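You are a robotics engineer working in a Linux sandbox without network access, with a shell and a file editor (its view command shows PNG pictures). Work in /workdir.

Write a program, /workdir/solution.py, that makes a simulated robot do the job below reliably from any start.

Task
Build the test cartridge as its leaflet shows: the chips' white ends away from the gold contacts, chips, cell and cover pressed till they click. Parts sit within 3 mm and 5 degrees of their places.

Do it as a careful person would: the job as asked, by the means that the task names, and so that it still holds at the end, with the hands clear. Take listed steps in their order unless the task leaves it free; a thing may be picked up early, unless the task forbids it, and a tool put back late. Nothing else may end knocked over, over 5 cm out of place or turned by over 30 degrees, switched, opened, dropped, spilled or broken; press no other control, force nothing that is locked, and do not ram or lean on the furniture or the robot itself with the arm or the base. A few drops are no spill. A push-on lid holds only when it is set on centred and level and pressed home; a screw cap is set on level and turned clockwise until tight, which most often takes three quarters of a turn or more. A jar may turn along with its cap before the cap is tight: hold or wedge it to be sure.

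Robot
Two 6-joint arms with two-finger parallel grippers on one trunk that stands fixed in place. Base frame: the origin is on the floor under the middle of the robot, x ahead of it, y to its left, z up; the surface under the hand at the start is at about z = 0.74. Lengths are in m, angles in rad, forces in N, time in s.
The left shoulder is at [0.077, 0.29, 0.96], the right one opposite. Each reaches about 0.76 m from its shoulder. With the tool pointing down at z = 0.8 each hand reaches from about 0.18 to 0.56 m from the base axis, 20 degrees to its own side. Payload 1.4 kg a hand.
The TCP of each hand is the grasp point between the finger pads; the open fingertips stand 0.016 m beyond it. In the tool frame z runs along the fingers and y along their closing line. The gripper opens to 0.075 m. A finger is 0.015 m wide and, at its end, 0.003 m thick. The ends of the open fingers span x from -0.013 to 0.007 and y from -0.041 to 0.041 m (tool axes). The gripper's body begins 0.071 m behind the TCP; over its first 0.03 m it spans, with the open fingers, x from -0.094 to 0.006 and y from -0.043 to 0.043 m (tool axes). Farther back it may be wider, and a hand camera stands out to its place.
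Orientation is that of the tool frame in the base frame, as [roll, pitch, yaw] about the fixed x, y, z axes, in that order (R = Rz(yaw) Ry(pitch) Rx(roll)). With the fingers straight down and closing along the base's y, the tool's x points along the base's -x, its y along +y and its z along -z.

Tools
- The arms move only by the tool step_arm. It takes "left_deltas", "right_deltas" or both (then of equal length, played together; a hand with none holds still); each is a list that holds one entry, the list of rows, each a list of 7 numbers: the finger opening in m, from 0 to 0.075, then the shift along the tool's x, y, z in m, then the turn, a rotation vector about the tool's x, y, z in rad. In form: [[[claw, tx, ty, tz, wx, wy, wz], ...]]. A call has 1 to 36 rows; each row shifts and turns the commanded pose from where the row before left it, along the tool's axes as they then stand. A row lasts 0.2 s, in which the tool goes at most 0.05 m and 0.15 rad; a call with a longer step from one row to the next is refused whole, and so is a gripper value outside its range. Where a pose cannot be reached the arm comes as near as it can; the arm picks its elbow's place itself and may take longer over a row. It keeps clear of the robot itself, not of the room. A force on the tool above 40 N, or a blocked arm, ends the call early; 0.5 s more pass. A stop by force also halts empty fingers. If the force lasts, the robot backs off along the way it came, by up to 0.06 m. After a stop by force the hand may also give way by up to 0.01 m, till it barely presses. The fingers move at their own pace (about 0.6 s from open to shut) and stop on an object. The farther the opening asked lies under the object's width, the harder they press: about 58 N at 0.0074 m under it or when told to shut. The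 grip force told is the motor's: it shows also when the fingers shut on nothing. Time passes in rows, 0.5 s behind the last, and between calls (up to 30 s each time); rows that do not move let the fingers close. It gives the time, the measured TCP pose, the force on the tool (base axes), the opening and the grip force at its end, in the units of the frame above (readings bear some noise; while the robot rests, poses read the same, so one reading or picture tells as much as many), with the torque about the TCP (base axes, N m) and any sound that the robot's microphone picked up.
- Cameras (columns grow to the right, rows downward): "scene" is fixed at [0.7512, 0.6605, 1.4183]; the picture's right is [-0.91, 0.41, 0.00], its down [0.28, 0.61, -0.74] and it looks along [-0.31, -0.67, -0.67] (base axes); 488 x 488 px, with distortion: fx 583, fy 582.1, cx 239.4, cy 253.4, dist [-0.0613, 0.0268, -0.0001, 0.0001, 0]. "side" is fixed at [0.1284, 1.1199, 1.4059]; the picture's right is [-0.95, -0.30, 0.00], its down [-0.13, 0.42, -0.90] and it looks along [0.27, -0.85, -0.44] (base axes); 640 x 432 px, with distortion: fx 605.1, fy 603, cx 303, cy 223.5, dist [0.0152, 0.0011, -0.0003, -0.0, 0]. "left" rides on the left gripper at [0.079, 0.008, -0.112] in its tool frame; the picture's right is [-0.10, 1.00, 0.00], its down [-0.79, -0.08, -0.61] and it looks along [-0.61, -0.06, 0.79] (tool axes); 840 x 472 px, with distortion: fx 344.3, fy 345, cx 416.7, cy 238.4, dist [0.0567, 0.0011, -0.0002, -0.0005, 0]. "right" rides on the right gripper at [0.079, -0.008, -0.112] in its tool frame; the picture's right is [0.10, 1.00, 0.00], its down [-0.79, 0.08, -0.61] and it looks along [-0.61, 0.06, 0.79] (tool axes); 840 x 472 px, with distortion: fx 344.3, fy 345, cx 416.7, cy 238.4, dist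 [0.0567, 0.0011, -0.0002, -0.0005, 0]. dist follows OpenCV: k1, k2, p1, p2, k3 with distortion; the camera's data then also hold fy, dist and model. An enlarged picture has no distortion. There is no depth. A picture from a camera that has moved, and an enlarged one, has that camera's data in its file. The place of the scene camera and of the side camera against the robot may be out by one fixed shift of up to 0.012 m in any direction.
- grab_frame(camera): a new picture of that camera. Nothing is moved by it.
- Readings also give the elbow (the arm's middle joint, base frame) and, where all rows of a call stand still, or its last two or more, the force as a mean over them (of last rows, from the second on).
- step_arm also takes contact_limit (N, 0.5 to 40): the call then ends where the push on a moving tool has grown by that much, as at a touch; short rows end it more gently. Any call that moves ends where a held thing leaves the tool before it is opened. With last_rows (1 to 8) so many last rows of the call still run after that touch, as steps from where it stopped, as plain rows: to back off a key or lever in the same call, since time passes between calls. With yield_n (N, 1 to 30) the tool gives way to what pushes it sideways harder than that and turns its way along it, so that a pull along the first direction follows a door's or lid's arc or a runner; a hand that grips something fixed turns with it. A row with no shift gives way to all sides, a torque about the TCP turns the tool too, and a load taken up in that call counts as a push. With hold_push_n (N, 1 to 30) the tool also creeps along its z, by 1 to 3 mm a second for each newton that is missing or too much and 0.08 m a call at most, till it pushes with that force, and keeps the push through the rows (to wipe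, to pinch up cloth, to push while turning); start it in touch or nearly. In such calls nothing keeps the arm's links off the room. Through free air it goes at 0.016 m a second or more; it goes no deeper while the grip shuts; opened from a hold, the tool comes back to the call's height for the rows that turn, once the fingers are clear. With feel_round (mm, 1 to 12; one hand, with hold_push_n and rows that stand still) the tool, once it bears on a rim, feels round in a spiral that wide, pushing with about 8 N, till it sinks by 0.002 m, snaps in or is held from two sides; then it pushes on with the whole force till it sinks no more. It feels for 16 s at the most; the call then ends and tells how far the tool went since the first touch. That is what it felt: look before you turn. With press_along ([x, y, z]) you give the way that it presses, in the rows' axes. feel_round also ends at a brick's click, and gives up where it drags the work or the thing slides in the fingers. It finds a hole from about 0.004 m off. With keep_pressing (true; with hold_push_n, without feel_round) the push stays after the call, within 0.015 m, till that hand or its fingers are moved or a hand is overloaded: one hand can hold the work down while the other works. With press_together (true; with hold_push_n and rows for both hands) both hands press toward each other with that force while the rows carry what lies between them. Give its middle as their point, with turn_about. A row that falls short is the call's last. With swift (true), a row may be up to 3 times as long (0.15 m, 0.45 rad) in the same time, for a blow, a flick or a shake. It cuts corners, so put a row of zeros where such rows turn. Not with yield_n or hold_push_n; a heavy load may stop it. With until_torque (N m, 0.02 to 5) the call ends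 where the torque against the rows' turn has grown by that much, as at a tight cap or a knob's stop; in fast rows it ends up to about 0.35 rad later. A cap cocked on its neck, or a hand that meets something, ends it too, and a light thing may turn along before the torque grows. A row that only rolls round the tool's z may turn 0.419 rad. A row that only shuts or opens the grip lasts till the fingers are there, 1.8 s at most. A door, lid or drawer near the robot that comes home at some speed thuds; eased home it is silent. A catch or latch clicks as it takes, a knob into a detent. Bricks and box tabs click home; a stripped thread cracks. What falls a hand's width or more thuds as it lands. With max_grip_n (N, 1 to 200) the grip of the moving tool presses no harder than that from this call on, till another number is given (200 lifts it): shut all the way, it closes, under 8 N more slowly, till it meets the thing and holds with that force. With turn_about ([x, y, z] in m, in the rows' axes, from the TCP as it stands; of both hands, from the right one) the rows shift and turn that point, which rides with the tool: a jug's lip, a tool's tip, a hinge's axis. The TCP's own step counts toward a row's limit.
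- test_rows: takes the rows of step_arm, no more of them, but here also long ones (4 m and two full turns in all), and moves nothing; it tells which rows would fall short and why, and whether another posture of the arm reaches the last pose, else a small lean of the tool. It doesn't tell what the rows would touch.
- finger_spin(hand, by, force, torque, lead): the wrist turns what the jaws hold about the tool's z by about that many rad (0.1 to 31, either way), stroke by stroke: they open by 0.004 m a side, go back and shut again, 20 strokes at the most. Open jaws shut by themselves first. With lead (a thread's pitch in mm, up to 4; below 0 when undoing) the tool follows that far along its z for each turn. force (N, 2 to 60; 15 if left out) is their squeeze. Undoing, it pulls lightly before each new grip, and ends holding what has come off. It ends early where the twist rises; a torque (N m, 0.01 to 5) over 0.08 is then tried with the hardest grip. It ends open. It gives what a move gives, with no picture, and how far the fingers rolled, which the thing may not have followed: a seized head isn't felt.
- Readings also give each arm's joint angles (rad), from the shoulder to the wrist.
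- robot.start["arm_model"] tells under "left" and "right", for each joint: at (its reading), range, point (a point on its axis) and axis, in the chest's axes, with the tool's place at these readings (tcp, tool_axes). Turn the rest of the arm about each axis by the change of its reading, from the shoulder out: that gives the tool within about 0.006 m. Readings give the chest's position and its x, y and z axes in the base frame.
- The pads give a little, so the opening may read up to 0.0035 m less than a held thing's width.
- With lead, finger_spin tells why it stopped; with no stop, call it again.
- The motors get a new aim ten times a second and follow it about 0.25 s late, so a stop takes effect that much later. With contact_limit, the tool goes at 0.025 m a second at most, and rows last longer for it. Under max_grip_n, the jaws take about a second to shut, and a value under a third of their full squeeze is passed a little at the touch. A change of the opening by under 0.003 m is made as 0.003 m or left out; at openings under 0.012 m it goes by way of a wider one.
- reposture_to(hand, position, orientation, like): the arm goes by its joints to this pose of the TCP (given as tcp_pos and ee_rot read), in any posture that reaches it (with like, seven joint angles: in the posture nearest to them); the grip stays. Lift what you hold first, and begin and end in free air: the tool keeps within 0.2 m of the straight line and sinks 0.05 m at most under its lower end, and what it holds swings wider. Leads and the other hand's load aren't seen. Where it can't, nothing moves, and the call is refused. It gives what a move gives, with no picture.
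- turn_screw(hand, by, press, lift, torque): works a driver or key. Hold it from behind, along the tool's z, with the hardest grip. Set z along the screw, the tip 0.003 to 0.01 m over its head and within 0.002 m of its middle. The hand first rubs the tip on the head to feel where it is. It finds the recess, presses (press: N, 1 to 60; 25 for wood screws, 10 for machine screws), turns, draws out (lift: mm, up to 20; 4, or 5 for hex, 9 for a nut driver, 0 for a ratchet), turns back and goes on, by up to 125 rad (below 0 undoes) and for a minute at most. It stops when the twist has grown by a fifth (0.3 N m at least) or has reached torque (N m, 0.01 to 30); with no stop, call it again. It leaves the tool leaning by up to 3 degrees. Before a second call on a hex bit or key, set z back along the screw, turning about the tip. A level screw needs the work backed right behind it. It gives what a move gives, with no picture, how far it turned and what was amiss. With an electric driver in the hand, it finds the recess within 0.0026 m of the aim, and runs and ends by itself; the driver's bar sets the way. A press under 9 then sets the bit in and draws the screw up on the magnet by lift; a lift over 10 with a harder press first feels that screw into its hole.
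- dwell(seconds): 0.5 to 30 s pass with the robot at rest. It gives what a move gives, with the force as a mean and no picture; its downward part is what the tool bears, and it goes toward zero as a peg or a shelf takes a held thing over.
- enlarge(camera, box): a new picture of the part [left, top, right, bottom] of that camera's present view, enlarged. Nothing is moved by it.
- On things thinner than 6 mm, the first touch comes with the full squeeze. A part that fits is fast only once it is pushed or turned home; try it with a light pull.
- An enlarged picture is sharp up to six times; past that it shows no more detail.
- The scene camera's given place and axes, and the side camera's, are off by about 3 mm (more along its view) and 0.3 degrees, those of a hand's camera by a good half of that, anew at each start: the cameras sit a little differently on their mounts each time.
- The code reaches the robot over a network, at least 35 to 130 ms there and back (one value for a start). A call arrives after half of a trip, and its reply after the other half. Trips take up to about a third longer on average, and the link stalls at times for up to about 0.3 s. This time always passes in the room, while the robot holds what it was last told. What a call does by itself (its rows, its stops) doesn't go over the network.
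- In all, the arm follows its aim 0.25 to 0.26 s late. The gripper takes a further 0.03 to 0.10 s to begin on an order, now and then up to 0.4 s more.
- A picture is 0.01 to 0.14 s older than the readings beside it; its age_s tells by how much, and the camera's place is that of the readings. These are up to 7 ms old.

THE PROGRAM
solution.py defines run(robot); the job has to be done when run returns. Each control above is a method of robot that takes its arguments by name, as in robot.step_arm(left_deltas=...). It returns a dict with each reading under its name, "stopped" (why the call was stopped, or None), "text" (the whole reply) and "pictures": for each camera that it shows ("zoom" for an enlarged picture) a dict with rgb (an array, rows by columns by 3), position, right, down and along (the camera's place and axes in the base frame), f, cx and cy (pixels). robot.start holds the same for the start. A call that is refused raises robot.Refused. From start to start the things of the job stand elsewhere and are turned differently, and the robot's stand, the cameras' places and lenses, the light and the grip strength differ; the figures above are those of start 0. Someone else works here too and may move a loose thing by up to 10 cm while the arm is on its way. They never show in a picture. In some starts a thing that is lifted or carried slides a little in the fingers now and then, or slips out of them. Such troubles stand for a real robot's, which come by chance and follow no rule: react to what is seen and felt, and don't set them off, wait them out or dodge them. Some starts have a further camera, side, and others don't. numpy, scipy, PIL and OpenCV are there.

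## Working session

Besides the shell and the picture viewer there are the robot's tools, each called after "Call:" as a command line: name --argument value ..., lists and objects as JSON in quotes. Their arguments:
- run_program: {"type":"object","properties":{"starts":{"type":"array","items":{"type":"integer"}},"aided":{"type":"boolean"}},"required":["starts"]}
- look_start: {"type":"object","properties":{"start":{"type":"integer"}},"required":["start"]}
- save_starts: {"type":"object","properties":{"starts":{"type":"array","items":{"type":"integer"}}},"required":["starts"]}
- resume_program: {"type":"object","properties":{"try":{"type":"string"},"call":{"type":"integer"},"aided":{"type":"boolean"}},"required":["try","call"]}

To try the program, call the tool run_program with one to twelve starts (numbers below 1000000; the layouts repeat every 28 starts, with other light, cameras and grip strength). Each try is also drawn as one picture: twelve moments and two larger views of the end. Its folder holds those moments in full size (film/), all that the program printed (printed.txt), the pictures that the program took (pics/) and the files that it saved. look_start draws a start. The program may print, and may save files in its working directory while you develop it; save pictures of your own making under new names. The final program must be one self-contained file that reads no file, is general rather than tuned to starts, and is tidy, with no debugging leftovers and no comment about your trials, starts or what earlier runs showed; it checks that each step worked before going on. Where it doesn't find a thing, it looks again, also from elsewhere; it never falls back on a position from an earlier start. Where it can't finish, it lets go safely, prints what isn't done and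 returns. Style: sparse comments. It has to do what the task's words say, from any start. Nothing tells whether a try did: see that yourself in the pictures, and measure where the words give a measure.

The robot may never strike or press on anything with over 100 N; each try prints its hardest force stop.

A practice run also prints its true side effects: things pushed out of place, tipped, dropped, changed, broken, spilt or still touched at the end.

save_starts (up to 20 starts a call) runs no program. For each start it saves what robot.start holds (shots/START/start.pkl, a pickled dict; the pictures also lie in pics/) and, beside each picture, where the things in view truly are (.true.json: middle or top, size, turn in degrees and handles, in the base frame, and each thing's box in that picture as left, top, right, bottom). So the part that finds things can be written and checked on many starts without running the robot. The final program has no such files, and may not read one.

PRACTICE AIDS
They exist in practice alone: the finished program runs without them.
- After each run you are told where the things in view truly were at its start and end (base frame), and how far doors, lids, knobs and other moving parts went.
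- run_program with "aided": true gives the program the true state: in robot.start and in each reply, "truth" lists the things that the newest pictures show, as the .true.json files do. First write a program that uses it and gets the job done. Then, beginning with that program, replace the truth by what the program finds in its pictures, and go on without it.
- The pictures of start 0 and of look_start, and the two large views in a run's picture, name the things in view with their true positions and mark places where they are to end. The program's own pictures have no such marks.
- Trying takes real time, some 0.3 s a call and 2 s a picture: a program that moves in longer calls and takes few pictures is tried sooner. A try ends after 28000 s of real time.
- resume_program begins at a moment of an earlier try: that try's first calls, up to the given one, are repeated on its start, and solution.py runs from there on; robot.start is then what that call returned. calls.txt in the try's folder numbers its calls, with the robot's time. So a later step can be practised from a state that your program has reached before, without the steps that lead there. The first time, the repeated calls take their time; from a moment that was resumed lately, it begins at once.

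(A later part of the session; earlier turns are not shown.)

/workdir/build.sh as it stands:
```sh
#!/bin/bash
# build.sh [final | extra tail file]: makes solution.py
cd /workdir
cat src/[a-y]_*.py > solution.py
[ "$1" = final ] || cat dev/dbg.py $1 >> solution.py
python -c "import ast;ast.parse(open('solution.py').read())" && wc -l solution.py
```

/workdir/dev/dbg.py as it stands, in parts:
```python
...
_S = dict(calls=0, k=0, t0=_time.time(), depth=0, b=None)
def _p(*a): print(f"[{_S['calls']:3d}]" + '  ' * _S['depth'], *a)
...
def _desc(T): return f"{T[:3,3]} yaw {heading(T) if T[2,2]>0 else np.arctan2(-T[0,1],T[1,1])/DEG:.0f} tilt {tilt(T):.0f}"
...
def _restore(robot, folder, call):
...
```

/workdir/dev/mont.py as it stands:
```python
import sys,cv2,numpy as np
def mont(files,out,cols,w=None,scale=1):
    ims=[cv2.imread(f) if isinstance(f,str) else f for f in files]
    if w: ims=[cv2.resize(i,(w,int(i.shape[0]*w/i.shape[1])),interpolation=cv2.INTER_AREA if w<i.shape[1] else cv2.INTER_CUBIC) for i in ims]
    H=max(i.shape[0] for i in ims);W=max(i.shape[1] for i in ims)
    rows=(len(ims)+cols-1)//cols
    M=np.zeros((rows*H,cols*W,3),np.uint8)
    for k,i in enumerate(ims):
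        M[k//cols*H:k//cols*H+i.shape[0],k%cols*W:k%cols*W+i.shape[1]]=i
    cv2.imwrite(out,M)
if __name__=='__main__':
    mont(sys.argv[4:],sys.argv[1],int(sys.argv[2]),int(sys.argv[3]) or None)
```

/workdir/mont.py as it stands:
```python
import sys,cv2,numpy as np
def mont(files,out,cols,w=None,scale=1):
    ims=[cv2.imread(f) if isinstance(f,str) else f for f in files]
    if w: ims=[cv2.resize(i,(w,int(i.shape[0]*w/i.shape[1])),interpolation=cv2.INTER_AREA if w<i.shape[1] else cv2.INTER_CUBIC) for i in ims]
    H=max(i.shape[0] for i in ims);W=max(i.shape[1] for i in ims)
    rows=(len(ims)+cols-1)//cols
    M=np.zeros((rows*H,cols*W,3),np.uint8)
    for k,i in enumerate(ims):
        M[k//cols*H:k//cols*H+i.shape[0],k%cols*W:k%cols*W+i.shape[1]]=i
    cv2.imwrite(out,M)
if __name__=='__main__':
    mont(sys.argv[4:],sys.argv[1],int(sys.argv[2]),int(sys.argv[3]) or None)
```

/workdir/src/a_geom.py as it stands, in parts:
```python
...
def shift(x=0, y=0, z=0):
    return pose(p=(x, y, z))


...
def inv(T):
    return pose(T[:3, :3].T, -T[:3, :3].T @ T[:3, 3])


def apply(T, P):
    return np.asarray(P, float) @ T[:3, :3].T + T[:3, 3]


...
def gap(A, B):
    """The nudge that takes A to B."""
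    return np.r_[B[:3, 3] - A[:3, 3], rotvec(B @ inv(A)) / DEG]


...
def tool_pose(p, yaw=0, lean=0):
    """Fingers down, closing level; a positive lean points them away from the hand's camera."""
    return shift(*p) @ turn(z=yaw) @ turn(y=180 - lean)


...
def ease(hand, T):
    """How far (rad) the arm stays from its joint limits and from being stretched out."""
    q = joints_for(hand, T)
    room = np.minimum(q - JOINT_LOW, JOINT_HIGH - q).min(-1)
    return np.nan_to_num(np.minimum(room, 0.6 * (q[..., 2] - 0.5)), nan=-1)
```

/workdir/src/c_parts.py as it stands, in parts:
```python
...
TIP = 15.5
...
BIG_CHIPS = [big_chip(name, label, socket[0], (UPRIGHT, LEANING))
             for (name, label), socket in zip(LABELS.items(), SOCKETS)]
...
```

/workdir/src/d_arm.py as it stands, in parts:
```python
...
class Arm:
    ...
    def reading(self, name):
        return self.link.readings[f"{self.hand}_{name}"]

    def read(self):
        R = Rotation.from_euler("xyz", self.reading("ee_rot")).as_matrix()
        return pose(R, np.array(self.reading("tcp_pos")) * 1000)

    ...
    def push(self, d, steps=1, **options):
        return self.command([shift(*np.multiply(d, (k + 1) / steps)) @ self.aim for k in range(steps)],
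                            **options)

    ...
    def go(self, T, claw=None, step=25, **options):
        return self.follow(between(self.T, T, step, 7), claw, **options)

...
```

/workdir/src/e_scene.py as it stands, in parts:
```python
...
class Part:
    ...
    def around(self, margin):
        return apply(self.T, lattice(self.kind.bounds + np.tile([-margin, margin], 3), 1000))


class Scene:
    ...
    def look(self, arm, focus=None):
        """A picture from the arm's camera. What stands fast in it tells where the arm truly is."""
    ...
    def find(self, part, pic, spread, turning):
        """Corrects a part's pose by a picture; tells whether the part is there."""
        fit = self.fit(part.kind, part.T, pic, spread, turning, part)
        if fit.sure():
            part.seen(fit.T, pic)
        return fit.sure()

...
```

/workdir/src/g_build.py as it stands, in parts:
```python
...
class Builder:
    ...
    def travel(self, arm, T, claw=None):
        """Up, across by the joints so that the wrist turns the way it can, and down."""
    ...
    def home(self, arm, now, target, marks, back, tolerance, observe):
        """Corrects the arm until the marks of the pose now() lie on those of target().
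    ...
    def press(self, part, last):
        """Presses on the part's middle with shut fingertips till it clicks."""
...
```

```bash
cd /workdir && cat src/b_vision.py; nproc; free -g
```

```text
# ---------------------------------------------------------------- polygon models

def ring(x, y, r, z, n=12, start=0):
    a = start * DEG + np.arange(n) * 2 * np.pi / n
    return np.c_[x + r * np.cos(a), y + r * np.sin(a), np.full(n, z)]


def rect(x0, x1, y0, y1, z):
    (x0, x1), (y0, y1) = sorted((x0, x1)), sorted((y0, y1))
    return np.array([[x0, y0, z], [x1, y0, z], [x1, y1, z], [x0, y1, z]], float)


class Shape:
    """Coloured quads. A quad's weight tells how far its edges are trusted; 0 only hides."""

    def __init__(self):
        self.quads, self.colours, self.weights = [], [], []

    def face(self, P, colour, weight=1.0):
        for k in range(1, len(P) - 1, 2):
            self.quads.append(np.array([P[0], P[k], P[k + 1], P[min(k + 2, len(P) - 1)]], float))
            self.colours.append(colour)
            self.weights.append(weight)

    def walls(self, low, high, colour, weight=0.5):
        for k in range(len(low)):
            self.face([low[k - 1], low[k], high[k], high[k - 1]], colour, weight)

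    def loft(self, low, high, colour, weight=0.5):
        self.walls(low, high, colour, weight)
        self.face(high, colour, weight)
        self.face(low[::-1], colour, weight)

    def box(self, x0, x1, y0, y1, z0, z1, colour, weight=0.5):
        self.loft(rect(x0, x1, y0, y1, z0), rect(x0, x1, y0, y1, z1), colour, weight)

    def patch(self, x0, x1, y0, y1, z, colour, weight=1.0):
        self.face(rect(x0, x1, y0, y1, z), colour, weight)

    def done(self):
        self.quads = np.array(self.quads)
        self.colours = np.array(self.colours, np.float32)
        self.weights = np.array(self.weights, float)
        return self


# ---------------------------------------------------------------- pictures and model fitting

class Picture:
    """A picture without distortion, and its camera's pose T."""

    def __init__(self, rgb, fx, fy, cx, cy, T):
        self.rgb, self.fx, self.fy, self.cx, self.cy, self.T = rgb, fx, fy, cx, cy, T
        self.h, self.w = rgb.shape[:2]
        self.camera, self.anchored = None, False

    @classmethod
    def of(cls, p):
        fx, fy, rgb = p["f"], p.get("fy", p["f"]), np.ascontiguousarray(p["rgb"])
        if p.get("dist") is not None:
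            K = np.array([[fx, 0, p["cx"]], [0, fy, p["cy"]], [0, 0, 1]])
            crop = 1 + max(0, p["dist"][0]) * 0.8 * (p["cx"] ** 2 + p["cy"] ** 2) / fx ** 2
            fx, fy = fx * crop, fy * crop
            maps = cv2.initUndistortRectifyMap(K, np.array(p["dist"], float), None,
                                               K * [crop, crop, 1], rgb.shape[1::-1], cv2.CV_32F)
            rgb = cv2.remap(rgb, *maps, cv2.INTER_CUBIC, borderMode=cv2.BORDER_REPLICATE)
        U, _, V = np.linalg.svd(np.array([p["right"], p["down"], p["along"]], float).T)
        return cls(rgb, fx, fy, p["cx"], p["cy"], pose(U @ V, np.array(p["position"]) * 1000))

    def pixels(self, C):
        z = np.maximum(C[..., 2], 1e-3)
        return np.stack([self.cx + self.fx * C[..., 0] / z, self.cy + self.fy * C[..., 1] / z], -1)

    def project(self, P):
        return self.pixels(apply(inv(self.T), P))

    def shows(self, P, border=0):
        uv = self.project(P)
        return ((uv >= border) & (uv <= [self.w - 1 - border, self.h - 1 - border])).all(-1)

    def rays(self, uv):
        uv = np.asarray(uv, float)
        d = np.stack([(uv[..., 0] - self.cx) / self.fx, (uv[..., 1] - self.cy) / self.fy,
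                      np.ones(uv.shape[:-1])], -1)
        return d @ self.T[:3, :3].T

    def on_level(self, uv, z):
        d = self.rays(uv)
        return self.T[:3, 3] + d * ((z - self.T[2, 3]) / np.minimum(d[..., 2], -1e-3))[..., None]

    def cut(self, low, high, scale=1.0):
        """The part between two pixel corners, made smaller by scale; None if there is none."""
        u0, v0 = np.clip(low, 0, [self.w, self.h]).astype(int)
        u1, v1 = np.clip(high, 0, [self.w, self.h]).astype(int)
        w, h = int((u1 - u0) * scale), int((v1 - v0) * scale)
        if min(w, h) < 12:
            return None
        su, sv = w / (u1 - u0), h / (v1 - v0)
        rgb = cv2.resize(self.rgb[v0:v1, u0:u1], (w, h), interpolation=cv2.INTER_AREA)
        return Picture(rgb, self.fx * su, self.fy * sv, (self.cx - u0 + 0.5) * su - 0.5,
                       (self.cy - v0 + 0.5) * sv - 0.5, self.T)


def spread(counts):
    """For counts [2, 3]: owners [0, 0, 1, 1, 1] and ranks [0, 1, 0, 1, 2]."""
    owner = np.repeat(np.arange(len(counts)), counts)
    return owner, np.arange(len(owner)) - (np.cumsum(counts) - counts)[owner]


class Drawing:
    """What a picture's camera should see of bodies, each a (shape, pose)."""

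    BACKDROP = (175, 170, 160)

    def __init__(self, pic, bodies):
        self.pic = pic
        view = inv(pic.T)
        Q = np.concatenate([apply(view @ T, s.quads) for s, T in bodies])
        body, index = spread(np.array([len(s.quads) for s, _ in bodies]))
        n = np.cross(Q[:, 2] - Q[:, 0], Q[:, 3] - Q[:, 1])
        n /= np.linalg.norm(n, axis=1, keepdims=True) + 1e-12
        far = (n * Q[:, 0]).sum(1)
        uv = pic.pixels(Q)
        behind = (Q[..., 2] < 5).any(1)
        inside = ((uv.max(1) > 0) & (uv.min(1) < [pic.w, pic.h])).all(1)
        keep = (far < -1e-6) & (Q[..., 2] > 5).any(1) & (inside | behind)
        self.Q, self.body, self.index = Q[keep], body[keep], index[keep]
        self.weight = np.concatenate([s.weights for s, _ in bodies])[keep]
        light = 0.66 + 0.34 * np.clip(n[keep] @ pic.T[2, :3], -0.3, 1)
        colours = np.concatenate([s.colours for s, _ in bodies])[keep] * light[:, None]
        self.colours = np.vstack([colours, self.BACKDROP]).astype(np.float32)
        top = np.where(behind, 0, np.ceil(uv[..., 1].min(1)))[keep]
        bottom = np.where(behind, pic.h, np.floor(uv[..., 1].max(1)))[keep]
        self.ids = self.fill(n[keep] / far[keep, None], top, bottom)
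        self.rgb = self.colours[self.ids]

    def fill(self, planes, top, bottom):
        pic = self.pic
        top = np.clip(top, 0, pic.h).astype(int)
        bottom = np.clip(bottom, -1, pic.h - 1).astype(int)
        quad, v = spread(np.maximum(bottom - top + 1, 0))
        v = v + top[quad]
        y = (v - pic.cy) / pic.fy
        sides = np.cross(self.Q, np.roll(self.Q, -1, 1))[quad]
        a, b = sides[..., 0], sides[..., 1] * y[:, None] + sides[..., 2]
        x = -b / np.where(np.abs(a) < 1e-12, 1e-12, a) * pic.fx + pic.cx
        real = np.abs(sides).sum(-1) > 1e-9
        left = np.ceil(np.where(real & (a <= -1e-12), x, 0).max(1).clip(0, pic.w)).astype(int)
        right = np.where(real & (a > -1e-12), x, pic.w).min(1).clip(-1, pic.w - 1)
        row, u = spread(np.maximum(np.floor(right).astype(int) - left + 1, 0))
        plane = planes[quad]
        start = plane[:, 0] * (left - pic.cx) / pic.fx + plane[:, 1] * y + plane[:, 2]
        near = start[row] + (plane[:, 0] / pic.fx)[row] * u
        at = (v * pic.w + left)[row] + u
        nearest = np.zeros(pic.h * pic.w)
        np.maximum.at(nearest, at, near)
        won = near >= nearest[at]
        ids = np.full(pic.h * pic.w, -1)
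        ids[at[won]] = quad[row[won]]
        return ids.reshape(pic.h, pic.w)

    def owners(self):
        return np.append(self.body, -1)[self.ids]

    def outline(self, count, step):
        """Points along the visible edges of the first count bodies."""
        pic = self.pic
        quads = np.flatnonzero((self.body < count) & (self.weight > 0.01))
        quad, corner = np.repeat(quads, 4), np.tile(np.arange(4), len(quads))
        A, B = self.Q[quad, corner], self.Q[quad, (corner + 1) % 4]
        t0, t1 = np.zeros(len(A)), np.ones(len(A))
        for wall in ([pic.fx, 0, pic.cx - 4], [-pic.fx, 0, pic.w - 5 - pic.cx],
                     [0, pic.fy, pic.cy - 4], [0, -pic.fy, pic.h - 5 - pic.cy]):
            a, b = A @ wall, B @ wall
            t = a / np.where(np.abs(a - b) < 1e-9, 1e-9, a - b)
            t0 = np.where(a < 0, np.where(b < 0, 2, np.maximum(t0, t)), t0)
            t1 = np.where(b < 0, np.minimum(t1, t), t1)
        A, B = A + (B - A) * t0[:, None], A + (B - A) * t1[:, None]
        along = pic.pixels(B) - pic.pixels(A)
        length = np.where(t1 > t0, np.linalg.norm(along, axis=1), 0)
        counts = np.where(length > 2.5, np.ceil(np.minimum(length / step, 60)), 0).astype(int)
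        edge, k = spread(counts)
        s = (k + 0.5) / counts[edge]
        s = s * A[edge, 2] / (s * A[edge, 2] + (1 - s) * B[edge, 2])
        C = A[edge] + (B - A)[edge] * s[:, None]
        normal = along[edge][:, ::-1] * [-1, 1] / length[edge, None]
        uv = pic.pixels(C)
        inner, outer = (self.ids[tuple(np.rint(uv + d * normal).astype(int).T[::-1])]
                        for d in (-0.9, 0.9))
        contrast = np.abs(self.colours[inner] - self.colours[outer]).max(1)
        ok = (inner == quad[edge]) & (contrast > 12)
        edge = edge[ok]
        return dict(C=C[ok], uv=uv[ok], normal=normal[ok], quad=quad[edge], corner=corner[edge],
                    t=t0[edge] + (t1 - t0)[edge] * s[ok],
                    weight=self.weight[quad[edge]] * np.minimum(1, 0.3 + length[edge] / step))


def profiles(image, uv, normal, reach):
    """The change of colour across edges, from -reach to reach pixels off them."""
    at = (uv[:, None] + normal[:, None] * np.arange(-reach - 1, reach + 2)[:, None]).astype("f4")
    line = cv2.remap(image, at[..., 0], at[..., 1], cv2.INTER_LINEAR,
                     borderMode=cv2.BORDER_REPLICATE)
    return line[:, 2:] - line[:, :-2]


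def match_edges(pic, moving, others, reach, step=9):
    """For points on the moving bodies' edges: how like the picture is at each offset."""
    drawing = Drawing(pic, moving + others)
    e = drawing.outline(len(moving), step)
    hiding = np.append(drawing.weight == 0, False)[drawing.ids]
    hiding = cv2.dilate(hiding.astype(np.uint8), np.ones((9, 9)))
    ok = hiding[tuple(np.rint(e["uv"]).astype(int).T[::-1])] == 0
    e = {k: v[ok] for k, v in e.items()}
    if ok.sum() < 4:
        return None
    window = np.exp(-0.5 * (np.arange(-4, 5) / 2.2) ** 2).astype("f4")
    model = profiles(cv2.GaussianBlur(drawing.rgb, (0, 0), 1.1), e["uv"], e["normal"], 4)
    seen = profiles(cv2.GaussianBlur(pic.rgb.astype("f4"), (0, 0), 0.8), e["uv"], e["normal"],
                    reach + 4)
    slide = np.lib.stride_tricks.sliding_window_view
    strength = np.einsum("nkc,k->n", model ** 2, window)[:, None] + 1e-3
    common = np.einsum("ndck,nkc->nd", slide(seen, 9, 1), model * window[:, None])
    energy = slide((seen ** 2).sum(2), 9, 1) @ window
    e["like"] = common / np.sqrt(strength * (energy + 0.03 * strength + 150))
    e["common"] = common
    e["body"], e["index"] = drawing.body[e["quad"]], drawing.index[e["quad"]]
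    e["P"] = apply(pic.T, e["C"])
    (x, y, z), (nu, nv) = e["C"].T, e["normal"].T * [[pic.fx], [pic.fy]]
    e["pull"] = np.c_[nu / z, nv / z, -(nu * x + nv * y) / z ** 2] @ pic.T[:3, :3].T
    return e


def best_offsets(like, guess, width):
    """The best match near each guessed offset, between pixels, and how good it is."""
    reach = like.shape[1] // 2
    near = np.exp(-0.5 * ((np.arange(-reach, reach + 1) - guess[:, None]) / width) ** 2)
    peak = np.zeros(like.shape, bool)
    peak[:, 1:-1] = (like[:, 1:-1] >= like[:, :-2]) & (like[:, 1:-1] > like[:, 2:])
    merit = np.where(peak, np.maximum(like, 0) ** 2 * near, 0)
    rows, k = np.arange(len(like)), merit.argmax(1).clip(1, 2 * reach - 1)
    a, b, c = like[rows, k - 1], like[rows, k], like[rows, k + 1]
    offset = k - reach + (0.5 * (a - c) / np.minimum(a - 2 * b + c, -1e-6)).clip(-0.6, 0.6)
    return offset, np.where(merit[rows, k] > 1e-4, b, 0)


class Fit:
    """A pose T found in pictures. score: the share of its edges that are there."""

    def __init__(self, T, score=0.0, points=0, cov=None):
        self.T, self.score, self.points = T, score, points
        self.cov = np.eye(6) * 1e4 if cov is None else cov

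    def sure(self, score=0.5, points=25):
        return self.score >= score and self.points >= points


def variance(xy, z, lean, yaw):
    return np.diag(np.array([xy, xy, z, lean, lean, yaw], float) ** 2)


def fit_pose(pics, parts, T, cov, others, radii, prior=None):
    """Moves rigidly joined parts, each (shape, pose in T), till their edges lie on the pictures'.

    cov is the spread of the pose about prior (T if left out), radii the search width per round.
    """
    prior = T if prior is None else prior
    stiffness, rng = np.linalg.inv(cov), np.random.default_rng(0)
    reach, fit = 12, Fit(T)
    for radius in radii:
        moving = [(s, T @ at) for s, at in parts]
        corners = np.concatenate([apply(at, s.quads.reshape(-1, 3)) for s, at in moving])
        found = []
        for pic in pics:
            C = apply(inv(pic.T), corners)
            size = pic.fx / max(60, norm(T[:3, 3] - pic.T[:3, 3]))
            scale = min(1, (reach - 1) / (radius * size))
            uv, border = pic.pixels(C), (reach + 6) / scale
            if C[:, 2].min() < 5:
                uv = np.array([[0, 0], [pic.w, pic.h]])
            part = pic.cut(uv.min(0) - border, uv.max(0) + border, scale)
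            e = part and match_edges(part, moving, others, reach)
            if e:
                found.append(e)
        if not found:
            return Fit(T)
        P, pull, like, weight = (np.concatenate([e[k] for e in found])
                                 for k in ("P", "pull", "like", "weight"))
        J = np.c_[pull, np.cross(P - T[:3, 3], pull) * DEG]
        to_prior = gap(T, prior)
        d = coarse_step(J, like, weight, stiffness, to_prior, radius, rng)
        for width in (2.0, 1.5, 1.0, 1.0):
            offset, good = best_offsets(like, J @ d, width * 1.5)
            w = weight * (good.clip(0.4, 1) - 0.4) / 0.6 / (1 + ((offset - J @ d) / width) ** 2) ** 2
            trust = 3 * min(1, 150 / max(w.sum(), 1))
            H = trust * (J.T * w) @ J + stiffness
            d = np.linalg.solve(H, trust * (J.T * w) @ offset + stiffness @ to_prior)
        T = nudged(T, d)
        hit = (good.clip(0.4, 0.8) - 0.4) / 0.4 * np.exp(-0.5 * ((offset - J @ d) / 1.5) ** 2)
        fit = Fit(T, (hit * weight).sum() / weight.sum(), int((hit > 0.5).sum()), np.linalg.inv(H))
    return fit


def coarse_step(J, like, weight, stiffness, to_prior, radius, rng):
    """Searches at random for the nudge that puts most edges on a match."""
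    pick = rng.permutation(len(J))[:400]
    J, like, weight = J[pick], np.maximum(like[pick], 0) ** 2, weight[pick] / weight[pick].sum()
    reach, rows = like.shape[1] // 2, np.arange(len(J))
    widest = min(reach, 1.5 * radius * np.median(np.linalg.norm(J[:, :3], axis=1)))
    cov = np.linalg.inv(stiffness + (J.T * weight) @ J / (0.35 * widest) ** 2)
    root = np.linalg.cholesky(cov)
    seeds = np.zeros((1, 6))
    for size, blur in ((1, 1.6), (0.45, 1.1), (0.2, 0.7), (0.1, 0.5)):
        table = np.pad(cv2.GaussianBlur(like, (9, 1), blur), ((0, 0), (1, 1)))
        tries = seeds[rng.integers(len(seeds), size=500)] + size * rng.normal(size=(500, 6)) @ root.T
        tries = np.vstack([seeds, tries])
        k = np.rint(tries @ J.T).clip(-reach - 1, reach + 1).astype(int) + reach + 1
        off = tries - to_prior
        merit = table[rows, k] @ weight - 0.002 * ((off @ stiffness) * off).sum(1)
        seeds = tries[np.argsort(-merit)[:12]]
    return seeds[0]


2
               total        used        free      shared  buff/cache   available
Mem:               3           0           3           0           0           3
Swap:              0           0           0
```

```bash
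cd /workdir && cat runs/015_start0/printed.txt | cut -c1-220; ls runs/015_start0 | head -80; cat dev/plantest.py; cat dev/ed.py; cat dev/lib.py
```

```text
[  2] mount left [ 0.4 -2.8  0.6]
[  4] mount right [ 0.9 -1.8  2.4]
[  5] kit [535.8  20.7 751. ] yaw -0 tilt 0 -0.1
[  6] search left [ 316.9  139.2 1005.2] yaw -0 tilt 160
[  7] look left wide [10.2  3.3 -2.3  0.6  1.1 -0.7] 0.87 518
[  8] FOUND bottom shell [520.8  20.7 751. ] yaw -0 tilt 0
[  9] FOUND board [584.7 205.7 763.2] yaw -0 tilt 0
[ 10] FOUND logic chip [ 491.  -103.6  758.6] yaw -1 tilt 1
[ 11] FOUND coin cell [ 491.6 -174.4  760.9] yaw -0 tilt 1
[ 12] FOUND cover [ 598.  -151.2  754.7] yaw 45 tilt 0
[ 12] identify cover [ 592.9 -147.7  751. ] True (0.5s)
[ 13] identify program chip [ 644.6 -190.8  740. ] False (3.1s)
[ 14] FOUND big chip [412.7 173.6 750.2] yaw -80 tilt 180
[ 14] identify program chip [413.4 173.1 740. ] True (1.0s)
[ 15] FOUND big chip [409.6 -61.6 749. ] yaw -69 tilt 180
[ 15] identify program chip [408.6 -59.9 740. ] True (0.9s)
[ 16] FOUND program chip [520.  335.  739.7] yaw -134 tilt 0
[ 16] identify program chip [522.  338.3 740. ] True (0.8s)
[ 16] PICK board [584.7 205.7 763.2] yaw -0 tilt 0 t=13 real=50
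[ 18]   look left wide [ 2.9 -3.7  3.8  0.3  0.8  0.3] 0.93 320
[ 28]   close left w 50 [584.  207.3 775.6] yaw 90 tilt 160
[ 32]   home 2 [0.2 1.4 2.1] [ 0.2 -0.4 -0.6 -0.2  0.2 -0.1] look 0.97
[ 35]   gripped 49.4 [ 0.9 -0.4 -1.1 -0.   0.2  0.1]
[ 37] HAND_OVER board [582.7 205.  778.5] yaw -0 tilt 1 t=42 real=88
Trouble: there is no way to turn the board over
[ 37] RECOVER t=42 real=88
[ 38]   SET_ASIDE board [583.1 204.1 799.6] yaw -0 tilt 1 t=43 real=90
[ 39]     STOP stopped in row 13 (left hand): the force on the tool changed by as much as was asked; the 
[ 42] search left [509.4 203.8 891.9] yaw 0 tilt 166
[ 44] FOUND board [584.6 205.1 763.2] yaw -0 tilt 0
[ 44] PICK board [584.6 205.1 763.2] yaw -0 tilt 0 t=53 real=105
[ 47]   close left w 50 [584.2 206.7 780. ] yaw 90 tilt 160
[ 57]   home 5 [-0.8  2.   1.2] [0.5 1.6 0.7] [-0.1  0.5 -2.8] [ 0.6 -0.3  2.1] [ 0.3 -1.3 -0.5  0.  -0.2  0.1] look 0.96
[ 60]   gripped 48.9 [ 0.8 -1.2  0.6  0.1 -0.4  0.1]
[ 62] INSERT board [584.1 204.7 776.5] yaw -0 tilt 1 t=72 real=134
[ 69]   home 2 [-0.1  1.8 -0.8] [ 0.3  0.   0.2 -0.  -0.3  0.2] look 0.92
[ 71]   misfit [0.6 0.6 0.4] [-0.1 -0.4  0.6 -0.4  0.1  0.3] True
[ 74] PICK program chip [520.  335.  739.7] yaw -134 tilt 0 t=84 real=163
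[ 77]   find program chip True [ 0.7  1.   3.9 -0.1 -0.7  0.3] 0.77 229
[ 77]   close left w 36.5 [520.4 336.1 762.3] yaw -44 tilt 179
[ 81]   home 2 [0.6 2.6 4.4] [-0.1  0.7 -0.3  0.2 -0.1  0.2] look 0.00
[ 84]   gripped 35.9 [-0.8  1.5 -0.2  0.  -0.1  0.2]
[ 86]   look left zoom [ 1.6  4.   4.9  0.4 -0.5  0.5] 0.78 104
[ 86] INSERT program chip [522.7 338.4 761.2] yaw -134 tilt 1 t=100 real=187
[101]   home 6 [0.7 0.9 1.4] [ 0.7 -0.  -1. ] [-0.9  0.4 -0.5] [ 0.7 -0.4  1.4] [-0.8 -0.4 -0.5] [ 0.4  0.5 -0.5 -0.3  0.3 -0. ] look 0.73
[103]   misfit [0.6 4.4 0.3] [ 0.5 -0.   4.4 -0.3  0.2  0.5] True
[106] misfit [0.6 4.7 0.9] [ 0.5 -0.1  4.7 -0.9  0.1  0.2] True
[106] real 243 {'step_arm': 119, 'enlarge': 81, 'grab_frame': 23} cpu 21
calls.txt
d012_ident.pkl
d013_ident.pkl
d014_ident.pkl
d015_ident.pkl
d016_ident.pkl
d016_wide.pkl
d044_wide.pkl
film
film.png
o007_1.jpg
o012_2.jpg
o013_3.jpg
o014_4.jpg
o015_5.jpg
o016_6.jpg
o016_7.jpg
o018_8.jpg
o032_9.jpg
o035_0.jpg
o044_1.jpg
o057_2.jpg
o060_3.jpg
o069_4.jpg
o071_5.jpg
o077_6.jpg
o081_7.jpg
o084_8.jpg
o086_9.jpg
o101_0.jpg
o103_1.jpg
o106_2.jpg
pics
printed.txt
s016.pkl
s037.pkl
s038.pkl
s044.pkl
s062.pkl
s074.pkl
s086.pkl
s106.pkl
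solution.py
start.pkl
from lib import *
def truth_of(n):
    out={}
    for f in glob.glob(f'/workdir/shots/{n}/pics/*.true.json'):
        for t in json.load(open(f))['things']: out[t['name']]=t
    return out
KINDS={'cartridge board':BOARD,'logic chip':LOGIC_CHIP,'coin cell':CELL,'cartridge cover':COVER,**{k.name:k for k in BIG_CHIPS}}
def truth_pose(t):
    k=KINDS[t['name']];c=np.array(t['centre'])*1000
    return shift(*c)@turn(z=t['yaw']+90)@turn(x=180 if t['tilt']>90 else 0)@shift(z=-k.top/2)
def truth_kit(t):
    c=np.array(t['coin cell']['centre'])*1000;return shift(c[0]+45,c[1]+195,751)
class Rob:
    def __init__(s,n): s.start=pickle.load(open(f'/workdir/shots/{n}/start.pkl','rb'))
def desc(G): 
    lean=np.arcsin(np.clip(G[2,0],-1,1))/DEG
    return 'yaw%4d lean%4d'%(np.arctan2(-G[0,1],G[1,1])/DEG,-lean)
if __name__=='__main__':
  for n in map(int,sys.argv[1:]):
    t=truth_of(n);S=Scene(Link(Rob(n)));S.kit=truth_kit(t);pl=Planner(S)
    S.parts=[Part(SHELL,S.seat(SHELL))]+[Part(k,truth_pose(t[m])) for m,k in KINDS.items()]
    for step in STEPS[1:]:
        for k in step:
            t0=time.time();p=S.part(k);out='%2d %-13s'%(n,k.name)
            for it in range(3):
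                tot=pl.pick(p);h=min(tot,key=lambda h:tot[h].min());g=tot[h].argmin()
                out+=' PICK %s %.1f w%d %s'%(h[0],tot[h][g],k.widths[g],desc(p.T@k.grips[g]))
                if not np.isfinite(tot[h][g]): out+=' FAIL';break
                a=S.arms[h];a.T=p.T@k.grips[g];S.link.readings[h+'_gripper_width']=(k.widths[g]-1)/1000;p.put(p.T,a)
                d=pl.seat_cost(h,p,pl.present_grip(p))[0];v,place=pl.place_to_lay(p)
                if not np.isfinite(min(d,v)):
                    h2=[x for x in HANDS if x!=h][0];H,g=pl.meeting(p,h2)
                    if H is None: out+=' NO MEETING';break
                    out+=' MEET %s'%apply(H,k.middle).astype(int);h=h2
                    a=S.arms[h];a.T=H@k.grips[g];S.link.readings[h+'_gripper_width']=(k.widths[g]-1)/1000;p.put(H,a)
                    d=pl.seat_cost(h,p,pl.present_grip(p))[0];v,place=pl.place_to_lay(p)
                if d<v+4: out+=' SEAT %s %.1f w%d %s'%(h[0],d,k.widths[g],desc(S.seat(k)@k.grips[g]));break
                out+=' LAY %s %d'%(place[:2,3].astype(int),heading(place));p.put(place)
            p.put(S.seat(k));p.built=True
            print(out,'(%.1fs)'%(time.time()-t0),flush=True)
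def sub(p,*pairs):
    p='/workdir/'+p;s=open(p).read()
    for a,b in zip(pairs[::2],pairs[1::2]):
        assert s.count(a)==1,(s.count(a),a)
        s=s.replace(a,b)
    open(p,'w').write(s)
import sys,os,pickle,json,glob,time
sys.path.insert(0,'/workdir/dev')
for f in sorted(glob.glob('/workdir/src/[a-y]_*.py')): exec(compile(open(f).read(),f,'exec'))
from mont import mont
np.set_printoptions(precision=2,suppress=True,linewidth=170)
def readpose(s,h): return pose(Rotation.from_euler('xyz',s[h+'_ee_rot']).as_matrix(),np.array(s[h+'_tcp_pos'])*1000)
def overlay(pic,bodies,count=None,scale=1):
    d=Drawing(pic,bodies);e=d.outline(count or len(bodies),4)
    im=cv2.resize(pic.rgb[:,:,::-1],None,fx=scale,fy=scale).copy()
    for u,v in np.rint((e['uv']+.5)*scale-.5).astype(int): im[v,u]=(255,0,255)
    return im,np.clip(d.rgb[:,:,::-1],0,255).astype('u1')
def show(ims,cols=2,w=None): mont(ims,'/workdir/view/a.png',cols,w)
class Spy:
    "records every call and reply"
    def __init__(s,robot): s.robot=robot;s.start=robot.start;s.Refused=robot.Refused;s.log=[('start',{},robot.start)]
    def __getattr__(s,name):
        def call(**kw):
            r=getattr(s.robot,name)(**kw);s.log.append((name,kw,r));return r
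        return call
    def note(s,tag,**kw): s.log.append(('note',dict(tag=tag,**kw),{}))
    def save(s): pickle.dump(s.log,open('log.pkl','wb'))
```

```bash
cd /workdir && cat runs/014_start0/printed.txt | cut -c1-200 | tail -50
```

```text
[410]   STOP stopped in row 15 (left hand): the force on the tool changed by as much as was asked; the 
[412]   misfit [0.7 3.  7.5] [ 0.5  0.1  3.1  0.1 -7.5 -0.1] True
[416]   home 2 [-0.5  1.2 -3.4] [-0.3 -0.5 -0.2 -0.3 -0.   0.3] look 0.78
[419]   misfit [0.7 3.1 7.5] [ 0.5  0.1  3.1  0.1 -7.5 -0. ] True
[423]   home 2 [-0.5  0.7 -4. ] [-0.4  0.1 -1.2 -0.   0.1 -0.1] look 0.79
[426]   misfit [0.8 3.  7.5] [ 0.6  0.   3.   0.1 -7.5 -0.1] True
[426] pressed [0.8 3.  7.5]
Trouble: the program chip does not sit in its place
[426] RECOVER t=607 real=957
[428] misfit [0.8 3.  7.5] [ 0.6  0.   3.   0.1 -7.5 -0.1] True
[431] misfit [0.9 3.  7.8] [ 0.7  0.   3.   0.1 -7.8 -0.1] True
[431] PRESS program chip [526.1  65.1 762.9] yaw -0 tilt 8 t=618 real=965
[437]   home 2 [-0.2  0.5 -3.7] [ 0.1  0.4  0.4 -0.2  0.3  0.1] look 0.79
[438]   STOP stopped in row 14 (left hand): the force on the tool changed by as much as was asked; the 
[440]   misfit [0.7 3.1 7.5] [ 0.5  0.1  3.1  0.2 -7.5 -0. ] True
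[444]   home 2 [-2.   0.  -5.1] [-0.1 -0.6 -0.1 -0.  -0.3  0. ] look 0.76
[447]   misfit [0.7 3.  7.5] [ 0.6  0.1  3.1  0.2 -7.5 -0. ] True
[451]   home 2 [-1.   1.1 -4.6] [ 0.5  0.1  0.6  0.1 -0.2  0.1] look 0.79
[454]   misfit [0.7 3.  7.5] [ 0.6  0.1  3.   0.1 -7.5 -0. ] True
[454] pressed [0.7 3.  7.5]
Trouble: the program chip does not sit in its place
[454] RECOVER t=648 real=1008
[456] misfit [0.7 3.  7.5] [ 0.6  0.1  3.   0.1 -7.5 -0. ] True
[459] misfit [0.9 2.9 7.7] [ 0.7  0.   3.   0.  -7.7 -0.1] True
[459] PRESS program chip [526.2  65.1 762.9] yaw -0 tilt 8 t=660 real=1017
[467]   home 3 [-1.2  0.2 -4. ] [ 1.3  0.3 -0.4] [ 0.5  0.2  0.1  0.2  0.  -0.1] look 0.79
[468]   STOP stopped in row 13 (left hand): the force on the tool changed by as much as was asked; the 
[470]   misfit [0.7 3.  7.4] [ 0.5  0.1  3.1  0.2 -7.4 -0. ] True
[474]   home 2 [ 0.4  0.4 -2.9] [ 0.5 -0.4 -0.2  0.1  0.2  0. ] look 0.78
[477]   misfit [0.7 3.  7.5] [ 0.6  0.1  3.   0.2 -7.5 -0. ] True
[481]   home 2 [ 0.1  0.3 -3.5] [-0.2  0.3 -0.7 -0.3  0.   0.1] look 0.78
[484]   misfit [0.6 3.1 7.5] [ 0.5  0.1  3.1  0.2 -7.5 -0. ] True
[484] pressed [0.6 3.1 7.5]
Trouble: the program chip does not sit in its place
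[484] RECOVER t=690 real=1057
[486] misfit [0.6 3.1 7.5] [ 0.5  0.1  3.1  0.2 -7.5 -0. ] True
[489] misfit [0.8 3.  7.6] [ 0.6  0.1  3.1  0.2 -7.6 -0. ] True
[489] PRESS program chip [526.   65.1 763. ] yaw -0 tilt 7 t=701 real=1067
[497]   home 3 [ 0.7  0.8 -4.3] [ 1.7 -0.2  0.8] [-0.3 -0.   0.5  0.2 -0.1 -0.2] look 0.79
[498]   STOP stopped in row 13 (left hand): the force on the tool changed by as much as was asked; the 
[500]   misfit [0.7 3.  7.4] [ 0.6  0.1  3.   0.1 -7.4 -0. ] True
[504]   home 2 [ 0.9  2.2 -2.8] [ 0.5 -0.1 -0.5 -0.3  0.1  0.3] look 0.80
[507]   misfit [0.7 3.  7.5] [ 0.6  0.1  3.   0.1 -7.5 -0. ] True
[511]   home 2 [ 0.3  1.7 -2.6] [-0.8 -0.3 -0.4  0.   0.1 -0. ] look 0.78
[514]   misfit [0.7 3.  7.4] [ 0.5  0.1  3.1  0.3 -7.4 -0. ] True
[514] pressed [0.7 3.  7.4]
Trouble: the program chip does not sit in its place
Giving up: the program chip does not sit in its place
[514] RECOVER t=731 real=1108
Not fitted: program chip, picture chip, memory chip, logic chip, coin cell, cover
```

```bash
cd /workdir && cat > dev/t_press.py <<'EOF'
def run(robot):
    b = _restore(robot, '015_start0', 106); sc = b.scene
    part = sc.part(BIG_CHIPS[0]); L, R = b.arms['left'], b.arms['right']
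    seat = sc.seat(part.kind); c = apply(seat, [0, 0, 6])
    hand, tool = b.plan.press(part, L); _p(hand, _desc(tool))
    up = np.array([0, 0, 1.0]); height = part.kind.proud + 6
    b.travel(L, shift(z=height + 10) @ tool, 0); sc.look(L)
    Tv = tool_pose(c + [-25, -100, 38], 75, 50); _p('ease', ease('right', Tv))
    b.travel(R, Tv, 75); sc.look(R)
    def side(tag):
        pic = sc.look(R, part.around(8)); ok = sc.find(part, pic, 2, 8)
        cv2.imwrite(f'side{_S["calls"]}.jpg', pic.rgb[:, :, ::-1])
        _p(tag, ok, gap(seat, part.T), 'tip', apply(inv(seat) @ L.T, [0, 0, TIP]), 'aim', L.aim[:3, 3], 'read', L.read()[:3, 3], 'F', np.array(L.reading('wrist_force')))
    b.home(L, lambda: L.T, lambda: shift(z=height) @ tool, [[0, 0, TIP]], up, 1.2, lambda: sc.look(L, part.around(14)))
    side('hover')
    for d in (4, 2, 2, 2, 3, 3, 4, 5, 5, 5):
        r = L.push(-d * up, 2); side(f'push {d}')
        if 'heard' in r['text']: break
    L.go(shift(z=height + 12) @ tool); side('released')
EOF
./build.sh dev/t_press.py
```

```text
1908 solution.py
```

Call:
resume_program --try "015_start0" --call 106

```text
start 0: the program ran to its end; ended at 149 s after 29 calls; force stops 0; side effects: none; picture: runs/016_start0/film.png
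truly, at the start (base frame, m): cartridge board middle [0.573, 0.205, 0.767], turned -90.0 degrees; program chip middle [0.508, 0.334, 0.745], turned 136.0 degrees; picture chip middle [0.398, -0.062, 0.745], turned -159.0 degrees; memory chip middle [0.401, 0.173, 0.745], turned 10.0 degrees; logic chip middle [0.48, -0.105, 0.763], turned -90.0 degrees; coin cell middle [0.48, -0.175, 0.763], turned -90.0 degrees; cartridge cover middle [0.591, -0.155, 0.761], turned -45.0 degrees; cartridge bottom shell middle [0.51, 0.02, 0.757], turned -90.0 degrees; cartridge kit board middle [0.525, 0.02, 0.751], turned -90.0 degrees
truly, at the end (base frame, m): cartridge board middle [0.51, 0.021, 0.762], turned -90.0 degrees; program chip middle [0.515, 0.065, 0.767], turned -90.0 degrees; picture chip middle [0.398, -0.062, 0.745], turned -159.0 degrees; memory chip middle [0.401, 0.173, 0.745], turned 10.0 degrees; logic chip middle [0.48, -0.105, 0.763], turned -90.0 degrees; coin cell middle [0.48, -0.175, 0.763], turned -90.0 degrees; cartridge cover middle [0.591, -0.155, 0.761], turned -45.0 degrees; cartridge bottom shell middle [0.51, 0.02, 0.757], turned -90.0 degrees; cartridge kit board middle [0.525, 0.02, 0.751], turned -90.0 degrees; cartridge leaflet middle [0.767, 0.081, 0.873], turned -89.0 degrees
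[106] left [524.6  68.2 786.2] yaw 90 tilt 150
[108] ease 0.7136119140307167
[110] look right wide [12.6 -1.8 -7.5 -2.5  0.6  0.3] 0.72 599
[112] home 1  [ 0.3  0.9  0.9  1.  -0.3  0.2] look 0.55
[113] hover True [ 0.6 -0.5  4.6 -0.7  0.4  0.2] tip [ 0.4 -3.7 23.1] aim [513.7  65.  798.7] read [513.6  65.9 797.6] F [-5.   1.3  2.4]
[115] push 4 True [ 0.5 -0.7  4.6 -0.7  0.4  0.2] tip [ 0.5 -3.6 19.7] aim [513.7  65.  794.7] read [513.7  66.  794.2] F [-2.8  0.1  0.7]
[117] push 2 True [ 0.5 -0.8  4.7 -0.7  0.3  0.2] tip [ 0.6 -4.2 17.8] aim [513.7  65.  792.7] read [513.8  65.4 792.3] F [-3.3  0.2  1.8]
[119] push 2 True [ 0.5 -1.2  4.7 -0.8  2.   0.2] tip [ 0.6 -5.  17.3] aim [513.8  65.  790.7] read [513.8  64.7 791.8] F [-3.2  0.9  2.9]
[121] push 2 True [ 0.5 -1.2  4.7 -0.8  1.9  0.1] tip [ 0.4 -5.4 17.3] aim [513.8  65.  788.8] read [513.6  64.4 791.7] F [0.  1.2 4. ]
[123] push 3 True [ 0.3 -1.7  4.6  0.7  1.5 -0.1] tip [ 0.1 -6.  16.3] aim [513.8  65.  785.8] read [513.4  64.  790.6] F [-5.7  3.2  6.9]
[125] push 3 True [ 0.2 -1.9  4.   5.4  3.  -0.4] tip [ 0.6 -7.  15.8] aim [513.7  65.  782.8] read [513.9  63.1 790. ] F [-0.1  1.9  6.8]
[127] push 4 True [ 0.3 -2.   3.9  6.9  2.9 -0.5] tip [ 0.8 -8.3 14.6] aim [513.7  65.  778.7] read [514.1  62.  788.7] F [-4.   4.1  8.9]
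[129] push 5 True [ 0.8 -1.   3.3  9.3  1.1 -0.3] tip [  1.  -10.3  13.4] aim [513.7  65.  773.8] read [514.2  60.3 787.3] F [-3.1  4.3 12.2]
[131] push 5 True [ 0.9 -1.2  3.2 10.   1.2 -0.1] tip [  1.2 -12.3  12.3] aim [513.7  65.  768.8] read [514.4  58.5 786.1] F [-4.2  6.  14.4]
[133] push 5 True [ 0.1 -1.2  3.  11.2  2.   0.3] tip [  3.6 -16.4   9.7] aim [513.7  65.  763.8] read [516.7  54.6 783.4] F [-3.   1.9 13. ]
[135] released True [ 0.2 -1.2  3.  10.6  2.   0.3] tip [-0.  -5.4 35.3] aim [513.3  64.5 809.3] read [513.3  64.1 810.1] F [-5.9  1.6  2.1]
```

```bash
cd /workdir && rm -f view/a.png && python mont.py view/a.png 3 1500 $(ls runs/016_start0/side*.jpg | sed -n '1p;4p;6p;7p;8p;9p;10p;11p;12p') && echo ok
```

```text
ok
```

View /workdir/view/a.png

```text
read_image /workdir/view/a.png failed: ret.returncode=1, ret.stderr=b'convert: the picture is 4500x2544 pixels; each side may be at most 4096\n'
```

```bash
cd /workdir && rm -f view/a.png && python mont.py view/a.png 3 560 $(ls runs/016_start0/side*.jpg | sed -n '1p;4p;6p;7p;8p;9p;10p;11p;12p') && echo ok
```

```text
ok
```

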